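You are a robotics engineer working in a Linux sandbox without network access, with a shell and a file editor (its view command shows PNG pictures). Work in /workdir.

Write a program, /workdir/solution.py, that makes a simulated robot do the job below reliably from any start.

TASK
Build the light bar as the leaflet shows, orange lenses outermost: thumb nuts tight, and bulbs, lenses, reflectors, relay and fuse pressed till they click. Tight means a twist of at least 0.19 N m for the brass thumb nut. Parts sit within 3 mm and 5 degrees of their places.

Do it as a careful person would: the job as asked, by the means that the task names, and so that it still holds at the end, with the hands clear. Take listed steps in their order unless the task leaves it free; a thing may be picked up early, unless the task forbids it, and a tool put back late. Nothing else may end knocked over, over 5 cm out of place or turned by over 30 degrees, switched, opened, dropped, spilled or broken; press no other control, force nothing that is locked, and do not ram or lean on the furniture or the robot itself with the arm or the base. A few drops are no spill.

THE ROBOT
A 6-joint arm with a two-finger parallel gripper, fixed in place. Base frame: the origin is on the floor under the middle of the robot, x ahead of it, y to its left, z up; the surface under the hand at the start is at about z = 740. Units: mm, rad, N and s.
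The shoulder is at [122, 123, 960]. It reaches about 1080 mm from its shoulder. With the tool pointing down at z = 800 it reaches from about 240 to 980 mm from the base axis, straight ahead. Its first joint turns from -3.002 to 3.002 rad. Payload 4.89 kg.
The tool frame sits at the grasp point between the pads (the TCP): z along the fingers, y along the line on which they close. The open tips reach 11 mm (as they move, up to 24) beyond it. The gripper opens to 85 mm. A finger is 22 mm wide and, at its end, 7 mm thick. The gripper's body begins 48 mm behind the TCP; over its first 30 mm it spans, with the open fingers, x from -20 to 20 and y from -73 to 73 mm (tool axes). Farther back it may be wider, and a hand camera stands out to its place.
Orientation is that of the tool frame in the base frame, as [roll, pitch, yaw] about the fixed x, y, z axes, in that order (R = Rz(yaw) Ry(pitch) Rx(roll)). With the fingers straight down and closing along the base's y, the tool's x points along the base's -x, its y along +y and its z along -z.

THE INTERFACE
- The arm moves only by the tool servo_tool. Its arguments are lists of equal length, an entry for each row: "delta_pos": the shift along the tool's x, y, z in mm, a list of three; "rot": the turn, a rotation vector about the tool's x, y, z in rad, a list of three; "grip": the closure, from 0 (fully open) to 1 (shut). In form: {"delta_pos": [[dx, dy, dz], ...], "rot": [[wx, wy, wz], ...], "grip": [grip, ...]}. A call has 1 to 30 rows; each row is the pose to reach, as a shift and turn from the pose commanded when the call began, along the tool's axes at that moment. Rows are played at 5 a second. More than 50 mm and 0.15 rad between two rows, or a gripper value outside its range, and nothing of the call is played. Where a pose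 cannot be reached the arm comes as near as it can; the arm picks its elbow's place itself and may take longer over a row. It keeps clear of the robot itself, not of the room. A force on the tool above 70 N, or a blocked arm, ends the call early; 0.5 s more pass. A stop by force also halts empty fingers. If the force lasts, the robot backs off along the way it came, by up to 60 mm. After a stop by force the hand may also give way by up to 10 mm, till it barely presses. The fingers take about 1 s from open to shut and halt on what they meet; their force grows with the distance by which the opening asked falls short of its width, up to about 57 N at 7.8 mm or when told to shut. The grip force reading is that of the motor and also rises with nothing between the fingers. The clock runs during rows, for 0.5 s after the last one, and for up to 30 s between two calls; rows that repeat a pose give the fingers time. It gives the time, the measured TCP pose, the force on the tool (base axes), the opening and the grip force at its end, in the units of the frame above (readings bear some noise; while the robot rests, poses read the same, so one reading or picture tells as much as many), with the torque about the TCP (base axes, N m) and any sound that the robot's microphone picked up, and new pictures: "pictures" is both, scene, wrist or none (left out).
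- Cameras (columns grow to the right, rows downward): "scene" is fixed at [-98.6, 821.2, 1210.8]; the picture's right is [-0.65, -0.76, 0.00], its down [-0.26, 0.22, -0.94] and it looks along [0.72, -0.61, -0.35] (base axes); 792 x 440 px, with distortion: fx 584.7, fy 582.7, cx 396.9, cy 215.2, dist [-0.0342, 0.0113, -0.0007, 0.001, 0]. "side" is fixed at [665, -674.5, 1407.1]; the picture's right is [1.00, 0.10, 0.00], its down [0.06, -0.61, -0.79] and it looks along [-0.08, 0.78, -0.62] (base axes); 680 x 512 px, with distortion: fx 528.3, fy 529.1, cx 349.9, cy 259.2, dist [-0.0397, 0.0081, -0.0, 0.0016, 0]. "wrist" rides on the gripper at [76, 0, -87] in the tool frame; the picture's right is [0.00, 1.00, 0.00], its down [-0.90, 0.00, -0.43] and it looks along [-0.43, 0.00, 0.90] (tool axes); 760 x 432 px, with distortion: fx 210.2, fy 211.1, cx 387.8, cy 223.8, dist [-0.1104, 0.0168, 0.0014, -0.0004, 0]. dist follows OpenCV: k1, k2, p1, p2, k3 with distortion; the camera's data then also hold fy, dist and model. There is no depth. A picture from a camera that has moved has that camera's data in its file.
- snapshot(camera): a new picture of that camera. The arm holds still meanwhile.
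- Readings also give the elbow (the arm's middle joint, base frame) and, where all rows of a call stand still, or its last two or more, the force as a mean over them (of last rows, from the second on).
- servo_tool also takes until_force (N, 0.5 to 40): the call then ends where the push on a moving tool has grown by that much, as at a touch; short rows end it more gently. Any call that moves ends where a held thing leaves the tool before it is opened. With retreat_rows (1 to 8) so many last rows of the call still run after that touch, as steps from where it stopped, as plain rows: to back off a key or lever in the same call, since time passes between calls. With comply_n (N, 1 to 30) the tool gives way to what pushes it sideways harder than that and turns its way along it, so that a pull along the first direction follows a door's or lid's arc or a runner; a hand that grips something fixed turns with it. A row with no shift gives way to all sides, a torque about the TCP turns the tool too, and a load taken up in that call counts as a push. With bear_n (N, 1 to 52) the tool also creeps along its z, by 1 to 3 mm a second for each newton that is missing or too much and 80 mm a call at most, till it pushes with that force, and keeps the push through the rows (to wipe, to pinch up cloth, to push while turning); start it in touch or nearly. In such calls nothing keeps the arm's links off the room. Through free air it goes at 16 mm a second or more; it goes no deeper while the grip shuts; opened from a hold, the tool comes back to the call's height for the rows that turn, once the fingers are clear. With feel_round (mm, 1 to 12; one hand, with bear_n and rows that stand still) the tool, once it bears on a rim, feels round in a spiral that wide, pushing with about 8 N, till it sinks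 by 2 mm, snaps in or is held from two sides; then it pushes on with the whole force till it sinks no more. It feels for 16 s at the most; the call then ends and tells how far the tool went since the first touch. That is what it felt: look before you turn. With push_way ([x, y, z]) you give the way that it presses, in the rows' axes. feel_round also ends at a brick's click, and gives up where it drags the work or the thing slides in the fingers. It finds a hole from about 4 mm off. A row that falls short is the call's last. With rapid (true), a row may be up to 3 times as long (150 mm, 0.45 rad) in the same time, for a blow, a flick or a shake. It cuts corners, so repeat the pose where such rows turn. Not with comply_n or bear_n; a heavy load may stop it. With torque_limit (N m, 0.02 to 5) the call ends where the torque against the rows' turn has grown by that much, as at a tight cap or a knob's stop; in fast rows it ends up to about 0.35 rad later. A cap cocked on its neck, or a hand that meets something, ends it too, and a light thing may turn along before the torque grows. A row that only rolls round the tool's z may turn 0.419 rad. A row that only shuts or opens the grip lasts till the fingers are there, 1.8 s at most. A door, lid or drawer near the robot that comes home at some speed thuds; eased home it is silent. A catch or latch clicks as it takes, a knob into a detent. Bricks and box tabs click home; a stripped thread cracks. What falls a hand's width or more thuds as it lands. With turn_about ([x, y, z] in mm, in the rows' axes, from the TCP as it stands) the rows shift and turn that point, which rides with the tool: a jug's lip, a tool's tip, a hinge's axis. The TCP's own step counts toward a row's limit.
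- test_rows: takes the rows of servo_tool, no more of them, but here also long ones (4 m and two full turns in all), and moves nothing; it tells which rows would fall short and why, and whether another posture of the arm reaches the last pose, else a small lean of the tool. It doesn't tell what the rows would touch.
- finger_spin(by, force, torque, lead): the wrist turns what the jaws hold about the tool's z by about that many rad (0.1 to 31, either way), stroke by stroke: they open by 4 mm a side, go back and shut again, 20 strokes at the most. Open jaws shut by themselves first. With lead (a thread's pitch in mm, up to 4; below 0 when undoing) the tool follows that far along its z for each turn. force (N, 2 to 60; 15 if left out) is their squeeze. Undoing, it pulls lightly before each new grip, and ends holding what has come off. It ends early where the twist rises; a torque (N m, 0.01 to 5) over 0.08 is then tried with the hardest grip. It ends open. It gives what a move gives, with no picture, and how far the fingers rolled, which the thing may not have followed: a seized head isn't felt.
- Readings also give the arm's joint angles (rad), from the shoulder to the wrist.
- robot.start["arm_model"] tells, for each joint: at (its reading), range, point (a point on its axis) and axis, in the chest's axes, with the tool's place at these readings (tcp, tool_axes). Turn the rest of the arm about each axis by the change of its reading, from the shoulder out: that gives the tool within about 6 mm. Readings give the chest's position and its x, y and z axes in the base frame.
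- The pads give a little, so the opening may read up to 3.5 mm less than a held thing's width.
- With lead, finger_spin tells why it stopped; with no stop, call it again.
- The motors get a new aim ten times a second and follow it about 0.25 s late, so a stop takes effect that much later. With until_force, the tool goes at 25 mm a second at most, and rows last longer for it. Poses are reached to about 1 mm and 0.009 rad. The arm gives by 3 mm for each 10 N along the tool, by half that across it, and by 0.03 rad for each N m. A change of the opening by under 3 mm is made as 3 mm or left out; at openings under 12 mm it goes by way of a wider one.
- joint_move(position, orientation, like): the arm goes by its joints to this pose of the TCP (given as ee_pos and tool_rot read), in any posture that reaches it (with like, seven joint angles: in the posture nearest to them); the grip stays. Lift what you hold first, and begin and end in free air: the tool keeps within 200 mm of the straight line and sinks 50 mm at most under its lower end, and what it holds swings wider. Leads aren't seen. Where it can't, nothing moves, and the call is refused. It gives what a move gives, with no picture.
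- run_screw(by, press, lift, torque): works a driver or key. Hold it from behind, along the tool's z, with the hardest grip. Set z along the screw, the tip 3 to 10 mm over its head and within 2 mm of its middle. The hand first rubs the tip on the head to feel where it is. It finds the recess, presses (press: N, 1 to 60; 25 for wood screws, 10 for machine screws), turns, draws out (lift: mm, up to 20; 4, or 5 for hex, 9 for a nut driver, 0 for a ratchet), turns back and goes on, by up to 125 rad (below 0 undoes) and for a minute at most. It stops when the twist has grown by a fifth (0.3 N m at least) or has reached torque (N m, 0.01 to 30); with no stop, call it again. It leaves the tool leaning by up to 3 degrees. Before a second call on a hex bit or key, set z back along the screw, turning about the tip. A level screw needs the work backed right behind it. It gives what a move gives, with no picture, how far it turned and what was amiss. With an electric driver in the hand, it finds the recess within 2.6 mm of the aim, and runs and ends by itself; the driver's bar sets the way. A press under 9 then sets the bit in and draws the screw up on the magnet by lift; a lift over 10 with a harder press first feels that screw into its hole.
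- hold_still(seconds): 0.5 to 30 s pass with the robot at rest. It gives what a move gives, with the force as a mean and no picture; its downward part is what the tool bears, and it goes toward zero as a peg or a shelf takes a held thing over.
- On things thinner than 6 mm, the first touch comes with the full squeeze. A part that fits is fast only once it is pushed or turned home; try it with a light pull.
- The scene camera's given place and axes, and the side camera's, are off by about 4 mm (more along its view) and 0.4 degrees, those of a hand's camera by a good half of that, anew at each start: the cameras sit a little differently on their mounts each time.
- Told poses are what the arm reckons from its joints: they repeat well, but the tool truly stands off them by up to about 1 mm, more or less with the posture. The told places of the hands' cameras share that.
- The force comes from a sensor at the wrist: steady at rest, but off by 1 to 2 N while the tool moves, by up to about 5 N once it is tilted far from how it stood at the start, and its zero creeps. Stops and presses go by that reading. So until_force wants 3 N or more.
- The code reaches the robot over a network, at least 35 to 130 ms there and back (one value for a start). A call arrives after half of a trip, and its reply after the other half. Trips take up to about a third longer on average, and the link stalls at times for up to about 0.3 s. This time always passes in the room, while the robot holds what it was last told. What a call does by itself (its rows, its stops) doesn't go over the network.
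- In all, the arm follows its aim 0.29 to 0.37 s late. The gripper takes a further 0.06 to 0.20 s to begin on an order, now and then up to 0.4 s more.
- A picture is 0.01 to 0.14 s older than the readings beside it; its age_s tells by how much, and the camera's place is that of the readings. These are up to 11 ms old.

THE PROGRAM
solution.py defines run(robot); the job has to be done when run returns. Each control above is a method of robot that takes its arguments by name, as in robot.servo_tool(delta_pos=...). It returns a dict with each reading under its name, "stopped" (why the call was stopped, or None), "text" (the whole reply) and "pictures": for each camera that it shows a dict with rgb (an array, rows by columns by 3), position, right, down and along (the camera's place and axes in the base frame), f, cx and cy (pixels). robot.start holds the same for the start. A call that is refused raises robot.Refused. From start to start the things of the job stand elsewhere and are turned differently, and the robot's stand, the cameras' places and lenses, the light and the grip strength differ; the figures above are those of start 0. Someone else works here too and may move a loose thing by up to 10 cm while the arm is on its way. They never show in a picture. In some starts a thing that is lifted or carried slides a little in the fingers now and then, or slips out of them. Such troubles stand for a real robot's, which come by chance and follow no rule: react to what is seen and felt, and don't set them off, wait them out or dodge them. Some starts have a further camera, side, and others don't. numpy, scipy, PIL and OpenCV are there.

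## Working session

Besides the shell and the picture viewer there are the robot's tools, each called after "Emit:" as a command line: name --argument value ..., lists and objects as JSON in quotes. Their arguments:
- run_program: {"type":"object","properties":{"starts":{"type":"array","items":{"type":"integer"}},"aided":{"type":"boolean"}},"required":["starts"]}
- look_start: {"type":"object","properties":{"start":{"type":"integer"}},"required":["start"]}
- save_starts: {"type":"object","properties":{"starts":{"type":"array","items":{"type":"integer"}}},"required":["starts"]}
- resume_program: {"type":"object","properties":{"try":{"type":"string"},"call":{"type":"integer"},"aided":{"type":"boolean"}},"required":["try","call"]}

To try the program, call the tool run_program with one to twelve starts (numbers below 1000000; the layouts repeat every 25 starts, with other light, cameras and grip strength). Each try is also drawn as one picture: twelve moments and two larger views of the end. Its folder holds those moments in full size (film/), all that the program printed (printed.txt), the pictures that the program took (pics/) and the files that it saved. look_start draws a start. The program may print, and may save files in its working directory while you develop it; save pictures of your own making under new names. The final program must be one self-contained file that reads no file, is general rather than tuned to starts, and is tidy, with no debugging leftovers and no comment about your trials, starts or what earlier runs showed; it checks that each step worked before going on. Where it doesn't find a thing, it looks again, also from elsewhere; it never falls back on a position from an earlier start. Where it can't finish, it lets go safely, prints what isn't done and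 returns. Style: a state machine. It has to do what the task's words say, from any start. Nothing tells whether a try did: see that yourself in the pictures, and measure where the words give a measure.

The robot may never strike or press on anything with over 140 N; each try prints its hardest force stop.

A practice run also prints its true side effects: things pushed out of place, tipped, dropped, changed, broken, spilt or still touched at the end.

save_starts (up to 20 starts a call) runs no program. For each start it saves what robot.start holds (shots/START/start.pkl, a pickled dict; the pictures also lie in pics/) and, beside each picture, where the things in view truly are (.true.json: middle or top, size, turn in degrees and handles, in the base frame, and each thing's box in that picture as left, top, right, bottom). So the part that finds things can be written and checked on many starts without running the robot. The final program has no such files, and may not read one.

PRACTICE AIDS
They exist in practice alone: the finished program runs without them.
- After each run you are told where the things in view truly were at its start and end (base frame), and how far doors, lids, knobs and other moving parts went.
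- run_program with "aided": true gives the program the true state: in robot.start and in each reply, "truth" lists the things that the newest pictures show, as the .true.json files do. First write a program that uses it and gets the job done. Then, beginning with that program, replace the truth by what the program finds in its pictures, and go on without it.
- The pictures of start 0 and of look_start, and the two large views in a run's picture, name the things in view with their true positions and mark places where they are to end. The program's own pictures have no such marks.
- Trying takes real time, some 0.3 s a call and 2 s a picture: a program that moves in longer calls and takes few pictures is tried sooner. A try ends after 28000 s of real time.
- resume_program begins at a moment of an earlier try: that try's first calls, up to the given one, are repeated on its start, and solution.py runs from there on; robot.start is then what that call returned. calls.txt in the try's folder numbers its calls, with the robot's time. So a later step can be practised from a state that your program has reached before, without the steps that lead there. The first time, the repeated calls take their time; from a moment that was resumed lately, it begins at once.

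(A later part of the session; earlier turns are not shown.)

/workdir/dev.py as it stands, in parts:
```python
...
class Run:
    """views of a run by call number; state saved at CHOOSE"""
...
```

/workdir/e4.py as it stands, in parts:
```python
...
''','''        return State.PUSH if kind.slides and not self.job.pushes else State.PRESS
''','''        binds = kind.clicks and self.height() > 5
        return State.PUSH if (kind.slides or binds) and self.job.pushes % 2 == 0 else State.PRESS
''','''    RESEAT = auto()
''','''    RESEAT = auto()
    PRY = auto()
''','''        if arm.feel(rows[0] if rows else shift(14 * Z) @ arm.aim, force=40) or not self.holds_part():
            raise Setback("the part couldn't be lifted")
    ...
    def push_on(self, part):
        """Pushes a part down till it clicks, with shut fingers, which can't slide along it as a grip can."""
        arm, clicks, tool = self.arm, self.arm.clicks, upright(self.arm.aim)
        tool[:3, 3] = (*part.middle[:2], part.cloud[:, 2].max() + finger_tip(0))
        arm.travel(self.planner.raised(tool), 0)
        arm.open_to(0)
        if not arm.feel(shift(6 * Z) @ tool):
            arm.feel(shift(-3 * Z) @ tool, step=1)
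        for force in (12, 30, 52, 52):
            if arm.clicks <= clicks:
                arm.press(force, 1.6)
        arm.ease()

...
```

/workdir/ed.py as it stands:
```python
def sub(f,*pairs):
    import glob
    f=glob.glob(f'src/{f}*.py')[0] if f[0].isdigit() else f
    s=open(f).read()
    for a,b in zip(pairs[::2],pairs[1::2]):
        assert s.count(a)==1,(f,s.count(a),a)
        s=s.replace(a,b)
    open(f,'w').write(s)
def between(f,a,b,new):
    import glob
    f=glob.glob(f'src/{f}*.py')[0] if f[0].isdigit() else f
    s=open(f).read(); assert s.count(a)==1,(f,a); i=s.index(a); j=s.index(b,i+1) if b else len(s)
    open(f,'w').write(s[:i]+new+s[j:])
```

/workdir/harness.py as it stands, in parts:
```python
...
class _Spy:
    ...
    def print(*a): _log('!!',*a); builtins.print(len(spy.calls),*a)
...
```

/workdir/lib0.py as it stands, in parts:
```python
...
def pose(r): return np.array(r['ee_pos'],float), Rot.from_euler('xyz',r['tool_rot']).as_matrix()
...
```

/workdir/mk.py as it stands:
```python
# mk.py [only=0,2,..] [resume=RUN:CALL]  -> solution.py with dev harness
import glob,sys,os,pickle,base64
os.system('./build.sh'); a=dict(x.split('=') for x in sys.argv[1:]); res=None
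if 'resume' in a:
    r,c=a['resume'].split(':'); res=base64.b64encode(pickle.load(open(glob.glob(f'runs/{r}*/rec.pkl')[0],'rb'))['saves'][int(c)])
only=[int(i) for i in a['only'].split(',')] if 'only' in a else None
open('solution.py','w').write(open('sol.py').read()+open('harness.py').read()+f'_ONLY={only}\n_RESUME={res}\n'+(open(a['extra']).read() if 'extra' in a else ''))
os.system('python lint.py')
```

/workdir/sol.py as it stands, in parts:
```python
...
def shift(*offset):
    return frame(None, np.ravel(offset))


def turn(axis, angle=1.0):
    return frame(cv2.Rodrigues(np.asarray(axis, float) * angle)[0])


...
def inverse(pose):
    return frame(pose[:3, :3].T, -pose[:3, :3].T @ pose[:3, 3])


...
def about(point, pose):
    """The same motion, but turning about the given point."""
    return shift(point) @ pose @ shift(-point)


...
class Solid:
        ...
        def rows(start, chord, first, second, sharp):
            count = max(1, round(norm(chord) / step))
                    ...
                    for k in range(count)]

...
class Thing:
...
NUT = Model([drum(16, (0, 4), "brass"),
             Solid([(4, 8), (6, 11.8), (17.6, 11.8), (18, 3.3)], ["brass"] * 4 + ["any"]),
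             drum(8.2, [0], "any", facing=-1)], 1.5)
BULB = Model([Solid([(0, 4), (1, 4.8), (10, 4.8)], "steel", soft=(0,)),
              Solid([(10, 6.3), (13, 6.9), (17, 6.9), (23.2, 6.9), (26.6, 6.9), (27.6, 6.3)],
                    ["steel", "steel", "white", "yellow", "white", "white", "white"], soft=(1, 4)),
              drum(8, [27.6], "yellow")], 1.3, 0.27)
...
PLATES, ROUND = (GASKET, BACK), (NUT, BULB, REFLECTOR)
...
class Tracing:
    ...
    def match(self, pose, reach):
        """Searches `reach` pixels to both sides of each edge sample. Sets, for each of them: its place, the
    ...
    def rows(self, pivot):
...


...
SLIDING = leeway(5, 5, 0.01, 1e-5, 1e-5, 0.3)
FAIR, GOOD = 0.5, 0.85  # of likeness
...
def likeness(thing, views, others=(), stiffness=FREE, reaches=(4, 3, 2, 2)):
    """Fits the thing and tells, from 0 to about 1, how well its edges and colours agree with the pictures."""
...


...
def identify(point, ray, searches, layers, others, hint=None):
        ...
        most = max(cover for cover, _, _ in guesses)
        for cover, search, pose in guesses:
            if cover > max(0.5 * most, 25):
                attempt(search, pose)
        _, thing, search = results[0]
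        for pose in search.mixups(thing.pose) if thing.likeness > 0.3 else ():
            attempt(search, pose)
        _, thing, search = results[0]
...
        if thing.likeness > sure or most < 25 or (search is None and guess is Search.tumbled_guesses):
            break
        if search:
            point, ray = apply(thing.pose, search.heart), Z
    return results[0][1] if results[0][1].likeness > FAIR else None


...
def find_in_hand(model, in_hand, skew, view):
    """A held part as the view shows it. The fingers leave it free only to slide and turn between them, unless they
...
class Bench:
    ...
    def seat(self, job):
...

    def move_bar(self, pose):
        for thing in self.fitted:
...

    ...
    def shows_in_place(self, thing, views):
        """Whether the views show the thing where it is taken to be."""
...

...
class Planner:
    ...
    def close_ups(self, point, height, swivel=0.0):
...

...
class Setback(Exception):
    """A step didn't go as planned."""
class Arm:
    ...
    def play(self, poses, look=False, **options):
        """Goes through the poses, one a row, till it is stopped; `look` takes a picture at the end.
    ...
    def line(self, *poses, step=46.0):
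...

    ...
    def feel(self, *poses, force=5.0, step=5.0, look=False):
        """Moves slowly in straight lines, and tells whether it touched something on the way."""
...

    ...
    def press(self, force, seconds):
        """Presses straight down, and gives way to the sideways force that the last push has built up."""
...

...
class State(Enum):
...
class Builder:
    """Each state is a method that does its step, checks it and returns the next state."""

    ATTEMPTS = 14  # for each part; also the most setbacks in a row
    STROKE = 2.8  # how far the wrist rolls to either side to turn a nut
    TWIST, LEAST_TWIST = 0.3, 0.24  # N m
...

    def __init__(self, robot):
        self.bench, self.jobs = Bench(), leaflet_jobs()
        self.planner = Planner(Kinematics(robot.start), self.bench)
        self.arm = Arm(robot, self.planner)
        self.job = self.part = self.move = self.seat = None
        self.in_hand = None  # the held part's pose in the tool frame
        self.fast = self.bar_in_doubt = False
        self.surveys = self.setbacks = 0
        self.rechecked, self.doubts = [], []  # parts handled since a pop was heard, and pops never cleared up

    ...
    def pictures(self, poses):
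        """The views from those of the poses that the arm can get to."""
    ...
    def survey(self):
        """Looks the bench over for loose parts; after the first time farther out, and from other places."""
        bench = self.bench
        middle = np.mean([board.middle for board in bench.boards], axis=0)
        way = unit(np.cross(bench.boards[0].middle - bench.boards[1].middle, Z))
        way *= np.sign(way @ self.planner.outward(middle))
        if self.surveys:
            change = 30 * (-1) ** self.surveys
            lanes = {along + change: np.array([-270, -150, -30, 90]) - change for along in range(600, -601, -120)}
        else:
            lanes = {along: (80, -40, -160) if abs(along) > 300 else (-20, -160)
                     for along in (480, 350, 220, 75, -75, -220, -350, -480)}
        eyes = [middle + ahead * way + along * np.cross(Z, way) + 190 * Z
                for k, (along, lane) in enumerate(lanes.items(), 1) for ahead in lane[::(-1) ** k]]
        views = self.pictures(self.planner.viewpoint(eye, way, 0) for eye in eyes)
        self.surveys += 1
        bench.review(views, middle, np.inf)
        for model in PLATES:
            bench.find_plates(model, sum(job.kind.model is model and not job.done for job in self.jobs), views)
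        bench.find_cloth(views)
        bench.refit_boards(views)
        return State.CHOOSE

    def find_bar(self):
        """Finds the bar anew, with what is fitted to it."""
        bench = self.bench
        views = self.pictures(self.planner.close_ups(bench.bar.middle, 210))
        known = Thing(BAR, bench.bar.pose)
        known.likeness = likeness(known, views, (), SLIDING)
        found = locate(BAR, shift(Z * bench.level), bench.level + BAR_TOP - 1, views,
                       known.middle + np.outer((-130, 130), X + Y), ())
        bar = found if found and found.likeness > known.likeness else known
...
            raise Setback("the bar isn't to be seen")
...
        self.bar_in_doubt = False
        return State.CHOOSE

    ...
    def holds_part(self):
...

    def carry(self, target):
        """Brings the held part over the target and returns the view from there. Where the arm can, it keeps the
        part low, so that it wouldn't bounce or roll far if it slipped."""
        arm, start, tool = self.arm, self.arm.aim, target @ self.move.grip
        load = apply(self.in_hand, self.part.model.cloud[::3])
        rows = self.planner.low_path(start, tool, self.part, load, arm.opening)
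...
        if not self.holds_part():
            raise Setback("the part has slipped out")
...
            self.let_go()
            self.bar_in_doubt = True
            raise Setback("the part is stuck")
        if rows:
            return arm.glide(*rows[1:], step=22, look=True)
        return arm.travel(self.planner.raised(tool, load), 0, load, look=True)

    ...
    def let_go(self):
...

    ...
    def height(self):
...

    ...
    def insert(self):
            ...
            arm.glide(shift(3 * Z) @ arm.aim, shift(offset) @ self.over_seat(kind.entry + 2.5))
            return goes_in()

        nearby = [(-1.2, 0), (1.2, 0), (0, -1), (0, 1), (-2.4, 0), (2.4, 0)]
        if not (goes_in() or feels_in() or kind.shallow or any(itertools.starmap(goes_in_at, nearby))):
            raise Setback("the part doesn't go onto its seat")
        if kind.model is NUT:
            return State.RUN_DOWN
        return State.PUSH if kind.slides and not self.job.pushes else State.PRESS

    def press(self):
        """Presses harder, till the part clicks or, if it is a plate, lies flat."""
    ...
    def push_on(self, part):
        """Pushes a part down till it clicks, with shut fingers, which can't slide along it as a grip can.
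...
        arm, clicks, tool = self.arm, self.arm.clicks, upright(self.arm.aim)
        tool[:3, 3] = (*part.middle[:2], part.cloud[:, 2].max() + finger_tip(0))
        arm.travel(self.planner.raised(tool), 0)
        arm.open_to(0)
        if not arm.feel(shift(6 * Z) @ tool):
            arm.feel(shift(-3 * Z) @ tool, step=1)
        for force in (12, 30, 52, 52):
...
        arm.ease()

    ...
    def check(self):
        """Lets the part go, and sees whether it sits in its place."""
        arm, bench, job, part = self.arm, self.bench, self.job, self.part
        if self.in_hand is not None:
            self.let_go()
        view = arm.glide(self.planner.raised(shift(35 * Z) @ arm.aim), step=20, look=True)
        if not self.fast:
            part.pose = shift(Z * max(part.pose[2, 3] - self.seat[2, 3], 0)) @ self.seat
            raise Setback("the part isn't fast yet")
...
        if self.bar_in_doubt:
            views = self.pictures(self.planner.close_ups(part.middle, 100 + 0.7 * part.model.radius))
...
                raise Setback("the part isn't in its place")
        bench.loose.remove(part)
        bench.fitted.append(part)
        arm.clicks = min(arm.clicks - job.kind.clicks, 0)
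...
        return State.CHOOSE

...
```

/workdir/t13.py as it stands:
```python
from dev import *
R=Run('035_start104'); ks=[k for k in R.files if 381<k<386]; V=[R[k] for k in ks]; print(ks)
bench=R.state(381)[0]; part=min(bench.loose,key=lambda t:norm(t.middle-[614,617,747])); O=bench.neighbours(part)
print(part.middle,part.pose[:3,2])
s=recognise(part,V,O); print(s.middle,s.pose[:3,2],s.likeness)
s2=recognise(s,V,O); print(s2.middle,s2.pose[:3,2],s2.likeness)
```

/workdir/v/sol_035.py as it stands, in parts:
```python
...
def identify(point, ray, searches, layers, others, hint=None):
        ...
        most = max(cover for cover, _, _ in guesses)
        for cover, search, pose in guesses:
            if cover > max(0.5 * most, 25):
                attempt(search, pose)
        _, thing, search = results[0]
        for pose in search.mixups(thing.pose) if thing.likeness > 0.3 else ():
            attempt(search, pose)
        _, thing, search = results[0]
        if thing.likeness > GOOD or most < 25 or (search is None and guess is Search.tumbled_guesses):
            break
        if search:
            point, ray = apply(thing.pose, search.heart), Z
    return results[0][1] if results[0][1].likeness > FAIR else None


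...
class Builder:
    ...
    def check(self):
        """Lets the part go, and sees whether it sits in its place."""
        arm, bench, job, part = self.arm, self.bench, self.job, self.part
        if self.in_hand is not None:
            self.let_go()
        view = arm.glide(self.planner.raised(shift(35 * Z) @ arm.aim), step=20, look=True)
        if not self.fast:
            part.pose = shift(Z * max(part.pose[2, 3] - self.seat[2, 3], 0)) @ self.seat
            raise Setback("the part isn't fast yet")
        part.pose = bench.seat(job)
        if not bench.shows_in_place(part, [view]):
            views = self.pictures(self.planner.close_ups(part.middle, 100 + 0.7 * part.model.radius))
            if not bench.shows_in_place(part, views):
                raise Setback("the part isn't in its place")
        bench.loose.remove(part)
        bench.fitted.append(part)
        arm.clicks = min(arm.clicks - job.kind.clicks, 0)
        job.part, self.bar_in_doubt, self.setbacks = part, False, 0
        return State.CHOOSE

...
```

```bash
cd /workdir && cat > e7.py <<'E'
from ed import *
sub('50','''        if thing.likeness > GOOD or most < 25''','''        sure = 1.5 * GOOD if thing.model is BULB else GOOD  # a bulb matches well even end for end
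        if thing.likeness > sure or most < 25''')
sub('80','''        binds = kind.clicks and self.height() > 5
        return State.PUSH if (kind.slides or binds) and self.job.pushes % 2 == 0 else State.PRESS
''','''        return State.PUSH if kind.slides and not self.job.pushes else State.PRESS
''','''        """Pushes a part down till it clicks, with shut fingers, which can't slide along it as a grip can."""
''','''        """Pushes a part down till it clicks, with shut fingers, which can't slide along it as a grip can.
        The farther it has to go, the gentler the push, since the hand would land hard when it gives way."""
''','''            if arm.clicks <= clicks:
                arm.press(force, 1.6)
''','''            gap = arm.pose[2, 3] - tool[2, 3]
            if arm.clicks <= clicks and gap > -4:
                arm.press(min(force, self.PLUNGE / max(gap, 1)), 1.6)
''','''    TWIST, LEAST_TWIST = 0.3, 0.24  # N m
''','''    TWIST, LEAST_TWIST = 0.3, 0.24  # N m
    PLUNGE = 110  # N mm: the most that a push times the way left to go may come to
''')
between('80','        if arm.feel(rows[0] if rows else shift(14','        if rows:\n','''        held_back = arm.feel(rows[0] if rows else shift(14 * Z) @ start, force=40) or arm.push < -8
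        if not self.holds_part():
            raise Setback("the part has slipped out")
        if held_back:
            arm.play(arm.line(start, step=3))
            self.let_go()
            self.bar_in_doubt = True
            raise Setback("the part is stuck")
''')
between('80','''        part.pose = bench.seat(job)
        if not bench.shows_in_place''','''        return State.CHOOSE

    # ---- when''','''        offset, part.pose = (part.pose - self.seat)[:3, 3] * [1, 1, 0], bench.seat(job)
        self.bar_in_doubt = not bench.shows_in_place(part, [view])
        if self.bar_in_doubt:
            views = self.pictures(self.planner.close_ups(part.middle, 100 + 0.7 * part.model.radius))
            # What has clicked or is tight may have taken the bar along to where it was let go.
            places = [part] if part.model in PLATES else [part, Thing(part.model, shift(offset) @ part.pose)]
            if not any(bench.shows_in_place(place, views) for place in places):
                raise Setback("the part isn't in its place")
        bench.loose.remove(part)
        bench.fitted.append(part)
        arm.clicks = min(arm.clicks - job.kind.clicks, 0)
        job.part, self.setbacks = part, 0
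''')
between('80','        bar = found if found and found.likeness','        self.bar_in_doubt = False\n        return State.CHOOSE','''        bar = found if found and found.likeness > known.likeness else known
        bar.pose = bar.pose @ turn(Z, np.pi * (bar.pose[:3, 0] @ known.pose[:3, 0] < 0))
        fitted = [Thing(thing.model, bar.pose @ inverse(bench.bar.pose) @ thing.pose) for thing in bench.fitted]
        if likeness(bar, views, fitted, SLIDING, (8, 6, 4, 3, 2)) < 0.4:
            raise Setback("the bar isn't to be seen")
        bench.move_bar(bar.pose)
''')
E
python e7.py; python mk.py; cat >> t13.py <<'E'
import re
for d in sorted(glob.glob('runs/03[15]*')+glob.glob('runs/024*')):
    R=None; n=0
    for l in open(d+'/log.txt'):
        m=re.match(r'([A-Z_]+) (.*) @',l)
        if m and m[2]: st,j=m[1],m[2].split()[-1]
        m=re.match(r' +#(\d+)',l)
        if m: n=int(m[1])
        m=re.match(r' +held (\S+)',l)
        if m and st=='ALIGN' and j in('bulb','nut') and float(m[1])<(0.5 if j=='bulb' else .43):
            R=R or Run(d[5:]); _,nm,ih,sk=[h for h in R.r['held'] if h[0]==n][0]; M=BULB if j=='bulb' else NUT
            t=find_in_hand(M,ih@about(M.middle,turn(X,np.pi)),sk,R[n]); print(d[5:],n,j,m[1],round(t.likeness,2))
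E
OMP_NUM_THREADS=1 python t13.py
```

```text
unknown attrs set()
unused [] [] long lines 0
[383, 384, 385]
[613.81 617.11 747.35] [ 0.77 -0.63  0.  ]
[610.89 619.92 747.82] [ 0.75 -0.67  0.01] 1.7166375517887111
[610.88 619.89 747.86] [ 0.75 -0.67  0.02] 1.7674833304826847
024_start55 356 bulb 0.28 0.38
024_start55 357 bulb 0.39 0.51
024_start73 311 bulb 0.42 0.45
024_start73 312 bulb 0.44 0.32
031_start57 93 nut 0.38 0.21
031_start61 368 bulb 0.25 0.31
031_start61 369 bulb 0.39 0.18
031_start65 93 nut 0.40 0.25
031_start65 458 bulb 0.25 0.44
031_start65 459 bulb 0.19 0.26
031_start68 96 nut 0.42 0.25
031_start68 97 nut 0.36 0.26
031_start68 400 bulb 0.49 0.56
031_start85 97 nut 0.39 0.29
035_start104 390 bulb 0.31 0.57
035_start104 391 bulb 0.39 0.75
035_start105 373 bulb 0.34 0.43
035_start105 374 bulb 0.31 0.37
035_start110 384 bulb 0.45 0.37
035_start110 385 bulb 0.49 0.35
035_start112 412 bulb 0.49 0.41
```

```bash
cd /workdir && cp sol.py v/sol_036.py
```

```text
(no output)
```

Emit:
run_program --starts '[102,103,106,111,113,115,116,117,118,119,120,123]'

```text
start 102: the program ran to its end; ended at 1437 s after 595 calls; force stops 0; side effects: none; picture: runs/036_start102/film.png
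truly, at the start (base frame, mm): white light bar middle [664.0, 277.0, 760.0], turned -88.0 degrees; black gasket middle [775.0, 615.0, 759.0], turned -90.0 degrees; grey lamp back middle [690.0, 615.0, 756.0], turned -90.0 degrees; black gasket middle [775.0, -85.0, 759.0], turned -90.0 degrees; grey lamp back middle [690.0, -85.0, 757.0], turned -90.0 degrees; brass thumb nut middle [519.0, 698.0, 758.0], turned 162.0 degrees; led bulb middle [525.0, 651.0, 756.0], turned 118.0 degrees; brass thumb nut middle [535.0, 609.0, 758.0], turned 1.0 degrees; led bulb middle [557.0, 708.0, 756.0], turned 108.0 degrees; orange lens middle [609.0, 688.0, 763.0], turned -90.0 degrees; red lens middle [609.0, 615.0, 763.0], turned -90.0 degrees; round reflector middle [609.0, 542.0, 754.0], turned -90.0 degrees; blue relay middle [456.0, 513.0, 754.0], turned -165.0 degrees; brass thumb nut middle [471.0, -165.0, 750.0], turned 179.0 degrees; led bulb middle [556.0, -152.0, 756.0], turned -6.0 degrees; brass thumb nut middle [447.0, -86.0, 749.0], turned 25.0 degrees
truly, at the end (base frame, mm): white light bar middle [663.0, 276.0, 760.0], turned -88.0 degrees; black gasket middle [683.0, 417.0, 756.0], turned -87.0 degrees; grey lamp back middle [683.0, 417.0, 765.0], turned -87.0 degrees; black gasket middle [694.0, 138.0, 756.0], turned -88.0 degrees; grey lamp back middle [694.0, 137.0, 765.0], turned -88.0 degrees; brass thumb nut middle [686.0, 355.0, 777.0], turned 121.0 degrees; led bulb middle [682.0, 443.0, 776.0], turned -162.0 degrees; brass thumb nut middle [681.0, 479.0, 777.0], turned -12.0 degrees; led bulb middle [684.0, 391.0, 776.0], turned 107.0 degrees; orange lens middle [682.0, 443.0, 783.0], turned -87.0 degrees; red lens middle [684.0, 391.0,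 783.0], turned -87.0 degrees; round reflector middle [621.0, 415.0, 759.0], turned -105.0 degrees; blue relay middle [693.0, 277.0, 775.0], turned 92.0 degrees; brass thumb nut middle [692.0, 199.0, 777.0], turned -144.0 degrees; led bulb middle [693.0, 163.0, 776.0], turned -103.0 degrees; brass thumb nut middle [697.0, 75.0, 777.0], turned -160.0 degrees
595 The light bar is built.
done 20/20 calls 595 real 2839

start 103: the program ran to its end; ended at 1365 s after 594 calls; force stops 0; side effects: none; picture: runs/036_start103/film.png
truly, at the start (base frame, mm): white light bar middle [778.0, 206.0, 760.0], turned -82.0 degrees; black gasket middle [825.0, 565.0, 759.0], turned -90.0 degrees; grey lamp back middle [740.0, 565.0, 756.0], turned -90.0 degrees; black gasket middle [825.0, -135.0, 759.0], turned -90.0 degrees; grey lamp back middle [740.0, -135.0, 757.0], turned -90.0 degrees; brass thumb nut middle [559.0, 651.0, 758.0], turned 38.0 degrees; led bulb middle [517.0, 549.0, 750.0], turned -150.0 degrees; brass thumb nut middle [593.0, 577.0, 758.0], turned -90.0 degrees; led bulb middle [499.0, 528.0, 747.0], turned -41.0 degrees; orange lens middle [659.0, 638.0, 763.0], turned -90.0 degrees; red lens middle [659.0, 565.0, 763.0], turned -90.0 degrees; round reflector middle [659.0, 492.0, 754.0], turned -90.0 degrees; blue relay middle [580.0, 450.0, 759.0], turned -79.0 degrees; brass thumb nut middle [756.0, -255.0, 752.0], turned -176.0 degrees; led bulb middle [624.0, -86.0, 756.0], turned -129.0 degrees; brass thumb nut middle [593.0, -168.0, 758.0], turned 123.0 degrees
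truly, at the end (base frame, mm): white light bar middle [778.0, 206.0, 760.0], turned -82.0 degrees; black gasket middle [785.0, 348.0, 756.0], turned -82.0 degrees; grey lamp back middle [784.0, 348.0, 765.0], turned -82.0 degrees; black gasket middle [823.0, 71.0, 756.0], turned -82.0 degrees; grey lamp back middle [822.0, 70.0, 765.0], turned -82.0 degrees; brass thumb nut middle [793.0, 287.0, 777.0], turned -16.0 degrees; led bulb middle [781.0, 374.0, 776.0], turned -157.0 degrees; brass thumb nut middle [776.0, 409.0, 777.0], turned -117.0 degrees; led bulb middle [788.0, 322.0, 776.0], turned 22.0 degrees; orange lens middle [781.0, 374.0, 783.0], turned -82.0 degrees; red lens middle [788.0, 322.0, 783.0], turned -82.0 degrees; round reflector middle [723.0, 340.0, 759.0], turned -95.0 degrees; blue relay middle [808.0, 209.0, 775.0], turned -82.0 degrees; brass thumb nut middle [831.0, 9.0, 777.0], turned -10.0 degrees; led bulb middle [826.0, 45.0, 776.0], turned 162.0 degrees; brass thumb nut middle [814.0, 132.0, 777.0], turned -179.0 degrees
364 right outer bulb: the fingers missed the part
594 The light bar is built.
done 20/20 calls 594 real 2793

start 106: the program ran to its end; ended at 1491 s after 627 calls; force stops 0; side effects: none; picture: runs/036_start106/film.png
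truly, at the start (base frame, mm): white light bar middle [651.0, 368.0, 760.0], turned -91.0 degrees; black gasket middle [775.0, 715.0, 759.0], turned -90.0 degrees; grey lamp back middle [690.0, 715.0, 756.0], turned -90.0 degrees; black gasket middle [783.0, 11.0, 759.0], turned -93.0 degrees; grey lamp back middle [712.0, -14.0, 756.0], turned 87.0 degrees; brass thumb nut middle [543.0, 789.0, 758.0], turned -90.0 degrees; led bulb middle [489.0, 789.0, 756.0], turned 71.0 degrees; brass thumb nut middle [551.0, 697.0, 758.0], turned -128.0 degrees; led bulb middle [466.0, 695.0, 747.0], turned -165.0 degrees; orange lens middle [603.0, 827.0, 761.0], turned 19.0 degrees; red lens middle [609.0, 715.0, 763.0], turned -90.0 degrees; round reflector middle [609.0, 642.0, 754.0], turned -90.0 degrees; blue relay middle [493.0, 656.0, 763.0], turned 174.0 degrees; brass thumb nut middle [555.0, 97.0, 758.0], turned -93.0 degrees; led bulb middle [532.0, -3.0, 756.0], turned -15.0 degrees; brass thumb nut middle [552.0, 35.0, 758.0], turned -93.0 degrees
truly, at the end (base frame, mm): white light bar middle [650.0, 368.0, 760.0], turned -91.0 degrees; black gasket middle [679.0, 507.0, 756.0], turned -91.0 degrees; grey lamp back middle [678.0, 508.0, 765.0], turned -91.0 degrees; black gasket middle [673.0, 228.0, 756.0], turned 89.0 degrees; grey lamp back middle [673.0, 227.0, 765.0], turned -91.0 degrees; brass thumb nut middle [675.0, 289.0, 777.0], turned -110.0 degrees; led bulb middle [678.0, 481.0, 776.0], turned 179.0 degrees; brass thumb nut middle [680.0, 569.0, 777.0], turned -163.0 degrees; orange lens middle [679.0, 533.0, 782.0], turned 90.0 degrees; red lens middle [678.0, 481.0, 783.0], turned -91.0 degrees; round reflector middle [617.0, 509.0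, 759.0], turned -117.0 degrees; blue relay middle [680.0, 368.0, 775.0], turned 89.0 degrees; brass thumb nut middle [677.0, 445.0, 777.0], turned -75.0 degrees; led bulb middle [673.0, 201.0, 776.0], turned 44.0 degrees; brass thumb nut middle [672.0, 165.0, 777.0], turned -112.0 degrees; led bulb middle [674.0, 253.0, 776.0], turned 148.0 degrees
265 right inner thumb nut: stopped in row 10: the held thing left the tool
483 left orange lens: the part has slid too far in the fingers
627 The light bar is built.
done 20/20 calls 627 real 2953

start 111: the program ran to its end; ended at 1329 s after 561 calls; force stops 0; side effects: none; picture: runs/036_start111/film.png
truly, at the start (base frame, mm): white light bar middle [755.0, 270.0, 760.0], turned -96.0 degrees; black gasket middle [825.0, 615.0, 759.0], turned -90.0 degrees; grey lamp back middle [740.0, 615.0, 756.0], turned -90.0 degrees; black gasket middle [823.0, -82.0, 759.0], turned -89.0 degrees; grey lamp back middle [738.0, -83.0, 756.0], turned -89.0 degrees; brass thumb nut middle [566.0, 686.0, 758.0], turned -151.0 degrees; led bulb middle [510.0, 716.0, 747.0], turned -158.0 degrees; brass thumb nut middle [593.0, 627.0, 758.0], turned -90.0 degrees; led bulb middle [551.0, 596.0, 763.0], turned -90.0 degrees; orange lens middle [659.0, 688.0, 763.0], turned -90.0 degrees; red lens middle [659.0, 615.0, 763.0], turned -90.0 degrees; round reflector middle [659.0, 542.0, 754.0], turned -90.0 degrees; blue relay middle [536.0, 542.0, 763.0], turned -173.0 degrees; brass thumb nut middle [540.0, -80.0, 758.0], turned -45.0 degrees; led bulb middle [539.0, -11.0, 756.0], turned 14.0 degrees; brass thumb nut middle [535.0, -173.0, 758.0], turned 163.0 degrees
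truly, at the end (base frame, mm): white light bar middle [754.0, 270.0, 760.0], turned -96.0 degrees; black gasket middle [795.0, 406.0, 756.0], turned -96.0 degrees; grey lamp back middle [795.0, 406.0, 765.0], turned -96.0 degrees; black gasket middle [764.0, 129.0, 756.0], turned 84.0 degrees; grey lamp back middle [764.0, 128.0, 765.0], turned 84.0 degrees; brass thumb nut middle [788.0, 345.0, 777.0], turned 165.0 degrees; led bulb middle [792.0, 380.0, 776.0], turned -97.0 degrees; brass thumb nut middle [802.0, 468.0, 777.0], turned -109.0 degrees; led bulb middle [798.0, 432.0, 776.0], turned -111.0 degrees; orange lens middle [798.0, 432.0, 783.0], turned -96.0 degrees; red lens middle [792.0, 380.0, 783.0], turned -96.0 degrees; round reflector middle [733.0, 413.0, 759.0], turned -110.0 degrees; blue relay middle [784.0, 267.0, 775.0], turned -96.0 degrees; brass thumb nut middle [758.0, 66.0, 777.0], turned -17.0 degrees; led bulb middle [767.0, 154.0, 776.0], turned -111.0 degrees; brass thumb nut middle [771.0, 190.0, 777.0], turned -159.0 degrees
561 The light bar is built.
done 20/20 calls 561 real 2831

start 113: the program ran to its end; ended at 1315 s after 553 calls; force stops 0; side effects: none; picture: runs/036_start113/film.png
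truly, at the start (base frame, mm): white light bar middle [717.0, 221.0, 760.0], turned -101.0 degrees; black gasket middle [825.0, 565.0, 759.0], turned -90.0 degrees; grey lamp back middle [740.0, 565.0, 756.0], turned -90.0 degrees; black gasket middle [825.0, -135.0, 759.0], turned -90.0 degrees; grey lamp back middle [740.0, -135.0, 756.0], turned -90.0 degrees; brass thumb nut middle [593.0, 639.0, 758.0], turned -90.0 degrees; led bulb middle [547.0, 474.0, 756.0], turned -150.0 degrees; brass thumb nut middle [602.0, 551.0, 758.0], turned -19.0 degrees; led bulb middle [539.0, 653.0, 756.0], turned 91.0 degrees; orange lens middle [671.0, 664.0, 763.0], turned -15.0 degrees; red lens middle [667.0, 558.0, 763.0], turned 118.0 degrees; round reflector middle [659.0, 492.0, 754.0], turned -90.0 degrees; blue relay middle [807.0, 694.0, 754.0], turned 101.0 degrees; brass thumb nut middle [593.0, -61.0, 758.0], turned -90.0 degrees; led bulb middle [558.0, -191.0, 756.0], turned 19.0 degrees; brass thumb nut middle [608.0, -143.0, 758.0], turned -6.0 degrees
truly, at the end (base frame, mm): white light bar middle [717.0, 221.0, 760.0], turned -101.0 degrees; black gasket middle [769.0, 354.0, 756.0], turned -101.0 degrees; grey lamp back middle [769.0, 354.0, 765.0], turned -101.0 degrees; black gasket middle [716.0, 79.0, 756.0], turned 79.0 degrees; grey lamp back middle [716.0, 79.0, 765.0], turned 79.0 degrees; brass thumb nut middle [757.0, 293.0, 777.0], turned -121.0 degrees; led bulb middle [774.0, 379.0, 776.0], turned -175.0 degrees; brass thumb nut middle [781.0, 415.0, 777.0], turned -46.0 degrees; led bulb middle [764.0, 328.0, 776.0], turned -161.0 degrees; orange lens middle [774.0, 379.0, 783.0], turned 79.0 degrees; red lens middle [764.0, 328.0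, 783.0], turned 79.0 degrees; round reflector middle [708.0, 366.0, 759.0], turned -117.0 degrees; blue relay middle [746.0, 216.0, 775.0], turned 79.0 degrees; brass thumb nut middle [704.0, 18.0, 777.0], turned -90.0 degrees; led bulb middle [721.0, 105.0, 776.0], turned -87.0 degrees; brass thumb nut middle [727.0, 140.0, 777.0], turned 1.0 degrees
553 The light bar is built.
done 20/20 calls 553 real 2706

start 115: the program ran to its end; ended at 1618 s after 653 calls; force stops 0; side effects: crew tee was pushed out of place; picture: runs/036_start115/film.png
truly, at the start (base frame, mm): white light bar middle [659.0, 264.0, 760.0], turned -91.0 degrees; black gasket middle [784.0, 622.0, 759.0], turned -89.0 degrees; grey lamp back middle [699.0, 620.0, 756.0], turned -89.0 degrees; black gasket middle [781.0, -93.0, 759.0], turned -94.0 degrees; grey lamp back middle [696.0, -88.0, 757.0], turned -94.0 degrees; brass thumb nut middle [550.0, 690.0, 758.0], turned -89.0 degrees; led bulb middle [541.0, 482.0, 747.0], turned 44.0 degrees; brass thumb nut middle [552.0, 628.0, 758.0], turned -89.0 degrees; led bulb middle [514.0, 699.0, 756.0], turned -85.0 degrees; orange lens middle [616.0, 691.0, 763.0], turned -89.0 degrees; red lens middle [618.0, 618.0, 763.0], turned -89.0 degrees; round reflector middle [620.0, 545.0, 754.0], turned -89.0 degrees; blue relay middle [497.0, 568.0, 763.0], turned 151.0 degrees; brass thumb nut middle [463.0, -178.0, 752.0], turned 13.0 degrees; led bulb middle [718.0, -205.0, 747.0], turned -36.0 degrees; brass thumb nut middle [609.0, -20.0, 758.0], turned -28.0 degrees
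truly, at the end (base frame, mm): white light bar middle [658.0, 264.0, 760.0], turned -91.0 degrees; black gasket middle [687.0, 404.0, 756.0], turned -91.0 degrees; grey lamp back middle [687.0, 404.0, 765.0], turned -91.0 degrees; black gasket middle [681.0, 123.0, 756.0], turned -91.0 degrees; grey lamp back middle [681.0, 123.0, 765.0], turned 89.0 degrees; brass thumb nut middle [680.0, 62.0, 777.0], turned -143.0 degrees; led bulb middle [687.0, 430.0, 776.0], turned -11.0 degrees; brass thumb nut middle [688.0, 466.0, 777.0], turned -109.0 degrees; led bulb middle [686.0, 378.0, 776.0], turned 74.0 degrees; orange lens middle [687.0, 430.0, 783.0], turned -91.0 degrees; red lens middle [686.0, 378.0, 783.0], turned -91.0 degrees; round reflector middle [625.0, 405.0, 759.0], turned -114.0 degrees; blue relay middle [688.0, 264.0, 775.0], turned 89.0 degrees; brass thumb nut middle [682.0, 186.0, 777.0], turned 163.0 degrees; led bulb middle [681.0, 150.0, 776.0], turned 15.0 degrees; brass thumb nut middle [686.0, 342.0, 777.0], turned -8.0 degrees
439 right inner bulb: the fingers missed the part
653 The light bar is built.
done 20/20 calls 653 real 4210

start 116: the program ran to its end; ended at 1409 s after 621 calls; force stops 0; side effects: none; picture: runs/036_start116/film.png
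truly, at the start (base frame, mm): white light bar middle [714.0, 354.0, 760.0], turned -90.0 degrees; black gasket middle [825.0, 715.0, 759.0], turned -90.0 degrees; grey lamp back middle [740.0, 715.0, 757.0], turned -90.0 degrees; black gasket middle [825.0, 15.0, 759.0], turned -90.0 degrees; grey lamp back middle [740.0, 15.0, 757.0], turned -90.0 degrees; brass thumb nut middle [541.0, 832.0, 752.0], turned -180.0 degrees; led bulb middle [518.0, 745.0, 747.0], turned 165.0 degrees; brass thumb nut middle [589.0, 694.0, 758.0], turned 155.0 degrees; led bulb middle [572.0, 735.0, 756.0], turned 39.0 degrees; orange lens middle [621.0, 813.0, 763.0], turned 66.0 degrees; red lens middle [659.0, 715.0, 763.0], turned -90.0 degrees; round reflector middle [659.0, 642.0, 754.0], turned -90.0 degrees; blue relay middle [549.0, 645.0, 763.0], turned -158.0 degrees; brass thumb nut middle [590.0, 125.0, 750.0], turned -165.0 degrees; led bulb middle [525.0, 132.0, 747.0], turned 88.0 degrees; brass thumb nut middle [585.0, 48.0, 758.0], turned -103.0 degrees
truly, at the end (base frame, mm): white light bar middle [713.0, 355.0, 760.0], turned -90.0 degrees; black gasket middle [740.0, 495.0, 756.0], turned -90.0 degrees; grey lamp back middle [740.0, 495.0, 765.0], turned -90.0 degrees; black gasket middle [738.0, 215.0, 756.0], turned 90.0 degrees; grey lamp back middle [739.0, 215.0, 765.0], turned 90.0 degrees; brass thumb nut middle [739.0, 277.0, 777.0], turned -72.0 degrees; led bulb middle [740.0, 469.0, 776.0], turned 180.0 degrees; brass thumb nut middle [740.0, 557.0, 777.0], turned 137.0 degrees; led bulb middle [740.0, 521.0, 776.0], turned -104.0 degrees; orange lens middle [740.0, 521.0, 783.0], turned 90.0 degrees; red lens middle [740.0, 469.0, 783.0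], turned -90.0 degrees; round reflector middle [678.0, 495.0, 759.0], turned -110.0 degrees; blue relay middle [743.0, 355.0, 775.0], turned -90.0 degrees; brass thumb nut middle [740.0, 433.0, 777.0], turned -147.0 degrees; led bulb middle [738.0, 189.0, 776.0], turned -29.0 degrees; brass thumb nut middle [738.0, 153.0, 777.0], turned -109.0 degrees
621 The light bar is built.
done 20/20 calls 621 real 2823

start 117: the program ran to its end; ended at 1232 s after 535 calls; force stops 0; side effects: none; picture: runs/036_start117/film.png
truly, at the start (base frame, mm): white light bar middle [717.0, 205.0, 760.0], turned -93.0 degrees; black gasket middle [825.0, 565.0, 759.0], turned -90.0 degrees; grey lamp back middle [740.0, 565.0, 756.0], turned -90.0 degrees; black gasket middle [825.0, -135.0, 759.0], turned -90.0 degrees; grey lamp back middle [740.0, -135.0, 756.0], turned -90.0 degrees; brass thumb nut middle [587.0, 619.0, 758.0], turned -156.0 degrees; led bulb middle [545.0, 582.0, 756.0], turned 90.0 degrees; brass thumb nut middle [593.0, 577.0, 758.0], turned -90.0 degrees; led bulb middle [517.0, 530.0, 747.0], turned 175.0 degrees; orange lens middle [659.0, 638.0, 763.0], turned -90.0 degrees; red lens middle [659.0, 565.0, 763.0], turned -90.0 degrees; round reflector middle [659.0, 492.0, 754.0], turned -90.0 degrees; blue relay middle [591.0, 467.0, 763.0], turned -87.0 degrees; brass thumb nut middle [598.0, -78.0, 758.0], turned -139.0 degrees; led bulb middle [607.0, -223.0, 756.0], turned 44.0 degrees; brass thumb nut middle [642.0, -77.0, 758.0], turned -3.0 degrees
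truly, at the end (base frame, mm): white light bar middle [716.0, 205.0, 760.0], turned -93.0 degrees; black gasket middle [749.0, 344.0, 756.0], turned -93.0 degrees; grey lamp back middle [750.0, 343.0, 765.0], turned -93.0 degrees; black gasket middle [736.0, 64.0, 756.0], turned -93.0 degrees; grey lamp back middle [735.0, 64.0, 765.0], turned -93.0 degrees; brass thumb nut middle [738.0, 126.0, 777.0], turned 150.0 degrees; led bulb middle [748.0, 318.0, 776.0], turned 72.0 degrees; brass thumb nut middle [753.0, 406.0, 777.0], turned -116.0 degrees; led bulb middle [751.0, 370.0, 776.0], turned -167.0 degrees; orange lens middle [751.0, 370.0, 783.0], turned -93.0 degrees; red lens middle [748.0, 318.0, 783.0], turned -93.0 degrees; round reflector middle [688.0, 347.0, 759.0], turned -105.0 degrees; blue relay middle [746.0, 203.0, 775.0], turned -93.0 degrees; brass thumb nut middle [732.0, 2.0, 777.0], turned -151.0 degrees; led bulb middle [737.0, 90.0, 776.0], turned -155.0 degrees; brass thumb nut middle [746.0, 282.0, 777.0], turned 26.0 degrees
535 The light bar is built.
done 20/20 calls 535 real 2571

start 118: the program ran to its end; ended at 1275 s after 562 calls; force stops 0; side effects: none; picture: runs/036_start118/film.png
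truly, at the start (base frame, mm): white light bar middle [678.0, 273.0, 760.0], turned -95.0 degrees; black gasket middle [782.0, 619.0, 759.0], turned -92.0 degrees; grey lamp back middle [697.0, 622.0, 757.0], turned -92.0 degrees; black gasket middle [782.0, -79.0, 759.0], turned -86.0 degrees; grey lamp back middle [704.0, -118.0, 756.0], turned -80.0 degrees; brass thumb nut middle [549.0, 507.0, 749.0], turned 45.0 degrees; led bulb middle [470.0, 602.0, 747.0], turned -176.0 degrees; brass thumb nut middle [550.0, 640.0, 758.0], turned -92.0 degrees; led bulb middle [479.0, 699.0, 747.0], turned 175.0 degrees; orange lens middle [565.0, 701.0, 763.0], turned -80.0 degrees; red lens middle [619.0, 633.0, 763.0], turned 168.0 degrees; round reflector middle [613.0, 552.0, 754.0], turned -92.0 degrees; blue relay middle [504.0, 553.0, 763.0], turned -168.0 degrees; brass thumb nut middle [525.0, -71.0, 759.0], turned 159.0 degrees; led bulb middle [541.0, -120.0, 756.0], turned -54.0 degrees; brass thumb nut middle [516.0, -183.0, 758.0], turned -176.0 degrees
truly, at the end (base frame, mm): white light bar middle [677.0, 274.0, 760.0], turned -95.0 degrees; black gasket middle [717.0, 411.0, 756.0], turned -95.0 degrees; grey lamp back middle [717.0, 411.0, 765.0], turned -96.0 degrees; black gasket middle [690.0, 132.0, 756.0], turned 84.0 degrees; grey lamp back middle [690.0, 132.0, 765.0], turned 85.0 degrees; brass thumb nut middle [722.0, 472.0, 777.0], turned -14.0 degrees; led bulb middle [719.0, 436.0, 776.0], turned -169.0 degrees; brass thumb nut middle [711.0, 349.0, 777.0], turned -126.0 degrees; led bulb middle [714.0, 385.0, 776.0], turned 24.0 degrees; orange lens middle [719.0, 436.0, 783.0], turned -96.0 degrees; red lens middle [714.0, 385.0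, 783.0], turned -96.0 degrees; round reflector middle [655.0, 416.0, 759.0], turned -114.0 degrees; blue relay middle [707.0, 271.0, 775.0], turned 85.0 degrees; brass thumb nut middle [684.0, 70.0, 777.0], turned 162.0 degrees; led bulb middle [688.0, 106.0, 776.0], turned 160.0 degrees; brass thumb nut middle [696.0, 194.0, 777.0], turned -163.0 degrees
562 The light bar is built.
done 20/20 calls 562 real 2850

start 119: the program ran to its end; ended at 1473 s after 612 calls; force stops 0; side effects: none; picture: runs/036_start119/film.png
truly, at the start (base frame, mm): white light bar middle [650.0, 205.0, 760.0], turned -90.0 degrees; black gasket middle [776.0, 559.0, 759.0], turned -91.0 degrees; grey lamp back middle [691.0, 561.0, 756.0], turned -91.0 degrees; black gasket middle [775.0, -135.0, 759.0], turned -90.0 degrees; grey lamp back middle [690.0, -135.0, 757.0], turned -90.0 degrees; brass thumb nut middle [548.0, 662.0, 758.0], turned 176.0 degrees; led bulb middle [487.0, 526.0, 756.0], turned 19.0 degrees; brass thumb nut middle [554.0, 549.0, 758.0], turned 55.0 degrees; led bulb middle [472.0, 644.0, 750.0], turned 152.0 degrees; orange lens middle [601.0, 648.0, 763.0], turned -79.0 degrees; red lens middle [610.0, 562.0, 763.0], turned -91.0 degrees; round reflector middle [582.0, 487.0, 754.0], turned 151.0 degrees; blue relay middle [482.0, 476.0, 763.0], turned -167.0 degrees; brass thumb nut middle [544.0, -110.0, 758.0], turned -139.0 degrees; led bulb middle [463.0, -72.0, 747.0], turned 179.0 degrees; brass thumb nut middle [553.0, -258.0, 749.0], turned -54.0 degrees
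truly, at the end (base frame, mm): white light bar middle [649.0, 205.0, 760.0], turned -90.0 degrees; black gasket middle [674.0, 346.0, 756.0], turned -90.0 degrees; grey lamp back middle [674.0, 345.0, 765.0], turned -90.0 degrees; black gasket middle [675.0, 65.0, 756.0], turned -90.0 degrees; grey lamp back middle [675.0, 65.0, 765.0], turned -90.0 degrees; brass thumb nut middle [675.0, 283.0, 777.0], turned 152.0 degrees; led bulb middle [674.0, 371.0, 776.0], turned -75.0 degrees; brass thumb nut middle [674.0, 407.0, 777.0], turned 36.0 degrees; led bulb middle [674.0, 319.0, 776.0], turned 105.0 degrees; orange lens middle [674.0, 371.0, 783.0], turned -90.0 degrees; red lens middle [674.0, 319.0, 783.0], turned -90.0 degrees; round reflector middle [612.0, 345.0, 759.0], turned 140.0 degrees; blue relay middle [679.0, 206.0, 775.0], turned 90.0 degrees; brass thumb nut middle [676.0, 3.0, 777.0], turned -135.0 degrees; led bulb middle [675.0, 39.0, 776.0], turned -15.0 degrees; brass thumb nut middle [675.0, 127.0, 777.0], turned 10.0 degrees
194 right outer thumb nut: the part has slipped out
368 right outer bulb: the fingers met something on their way down
375 right outer bulb: the fingers met something on their way down
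612 The light bar is built.
done 20/20 calls 612 real 2897

start 120: the program ran to its end; ended at 1478 s after 604 calls; force stops 0; side effects: none; picture: runs/036_start120/film.png
truly, at the start (base frame, mm): white light bar middle [477.0, 515.0, 760.0], turned -45.0 degrees; black gasket middle [325.0, 841.0, 759.0], turned -45.0 degrees; grey lamp back middle [265.0, 781.0, 757.0], turned -45.0 degrees; black gasket middle [817.0, 350.0, 759.0], turned -44.0 degrees; grey lamp back middle [758.0, 288.0, 756.0], turned -44.0 degrees; brass thumb nut middle [168.0, 847.0, 752.0], turned -136.0 degrees; led bulb middle [53.0, 702.0, 756.0], turned 119.0 degrees; brass thumb nut middle [164.0, 665.0, 758.0], turned -159.0 degrees; led bulb middle [192.0, 868.0, 747.0], turned 141.0 degrees; orange lens middle [123.0, 714.0, 763.0], turned -141.0 degrees; red lens middle [208.0, 724.0, 763.0], turned -45.0 degrees; round reflector middle [260.0, 672.0, 754.0], turned -45.0 degrees; blue relay middle [166.0, 584.0, 763.0], turned -154.0 degrees; brass thumb nut middle [603.0, 234.0, 758.0], turned -44.0 degrees; led bulb middle [549.0, 147.0, 747.0], turned 8.0 degrees; brass thumb nut middle [643.0, 164.0, 758.0], turned 139.0 degrees
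truly, at the end (base frame, mm): white light bar middle [477.0, 515.0, 760.0], turned -45.0 degrees; black gasket middle [397.0, 634.0, 756.0], turned -45.0 degrees; grey lamp back middle [397.0, 633.0, 765.0], turned -45.0 degrees; black gasket middle [594.0, 434.0, 756.0], turned -45.0 degrees; grey lamp back middle [594.0, 435.0, 765.0], turned -45.0 degrees; brass thumb nut middle [441.0, 589.0, 777.0], turned -136.0 degrees; led bulb middle [415.0, 615.0, 776.0], turned -135.0 degrees; brass thumb nut middle [353.0, 677.0, 777.0], turned -177.0 degrees; led bulb middle [379.0, 652.0, 776.0], turned -90.0 degrees; orange lens middle [379.0, 652.0, 783.0], turned -45.0 degrees; red lens middle [415.0, 615.0, 783.0], turned -45.0 degrees; round reflector middle [353.0, 589.0, 759.0], turned -67.0 degrees; blue relay middle [498.0, 536.0, 775.0], turned -45.0 degrees; brass thumb nut middle [638.0, 390.0, 777.0], turned -32.0 degrees; led bulb middle [576.0, 453.0, 776.0], turned -165.0 degrees; brass thumb nut middle [550.0, 478.0, 777.0], turned 157.0 degrees
519 right reflector: the part has slid too far in the fingers
531 right reflector: the fingers met something on their way down
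537 right reflector: the fingers met something on their way down
604 The light bar is built.
done 20/20 calls 604 real 2968

start 123: the program ran to its end; ended at 1215 s after 552 calls; force stops 0; side effects: none; picture: runs/036_start123/film.png
truly, at the start (base frame, mm): white light bar middle [704.0, 305.0, 760.0], turned -92.0 degrees; black gasket middle [825.0, 665.0, 759.0], turned -90.0 degrees; grey lamp back middle [740.0, 665.0, 756.0], turned -90.0 degrees; black gasket middle [825.0, -35.0, 759.0], turned -90.0 degrees; grey lamp back middle [740.0, -35.0, 757.0], turned -90.0 degrees; brass thumb nut middle [593.0, 739.0, 758.0], turned -90.0 degrees; led bulb middle [551.0, 708.0, 763.0], turned -90.0 degrees; brass thumb nut middle [593.0, 677.0, 758.0], turned -90.0 degrees; led bulb middle [509.0, 794.0, 747.0], turned -52.0 degrees; orange lens middle [659.0, 738.0, 763.0], turned -90.0 degrees; red lens middle [659.0, 665.0, 763.0], turned -90.0 degrees; round reflector middle [659.0, 592.0, 754.0], turned -90.0 degrees; blue relay middle [553.0, 587.0, 763.0], turned 109.0 degrees; brass thumb nut middle [554.0, 44.0, 758.0], turned -7.0 degrees; led bulb middle [590.0, 51.0, 756.0], turned 166.0 degrees; brass thumb nut middle [806.0, -144.0, 750.0], turned 81.0 degrees
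truly, at the end (base frame, mm): white light bar middle [704.0, 305.0, 760.0], turned -92.0 degrees; black gasket middle [735.0, 444.0, 756.0], turned -92.0 degrees; grey lamp back middle [735.0, 444.0, 765.0], turned -92.0 degrees; black gasket middle [724.0, 164.0, 756.0], turned 88.0 degrees; grey lamp back middle [724.0, 164.0, 765.0], turned 88.0 degrees; brass thumb nut middle [727.0, 226.0, 777.0], turned -136.0 degrees; led bulb middle [736.0, 469.0, 776.0], turned -108.0 degrees; brass thumb nut middle [738.0, 505.0, 777.0], turned -120.0 degrees; led bulb middle [725.0, 190.0, 776.0], turned -102.0 degrees; orange lens middle [736.0, 469.0, 783.0], turned -92.0 degrees; red lens middle [734.0, 417.0, 783.0], turned -92.0 degrees; round reflector middle [673.0, 446.0, 759.0], turned -119.0 degrees; blue relay middle [734.0, 303.0, 775.0], turned -92.0 degrees; brass thumb nut middle [733.0, 381.0, 777.0], turned -2.0 degrees; led bulb middle [734.0, 417.0, 776.0], turned 178.0 degrees; brass thumb nut middle [722.0, 102.0, 777.0], turned 137.0 degrees
256 right inner thumb nut: stopped in row 1: the held thing left the tool
532 fuse: the fingers met something on their way down
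552 The light bar is built.
done 20/20 calls 552 real 2540
```

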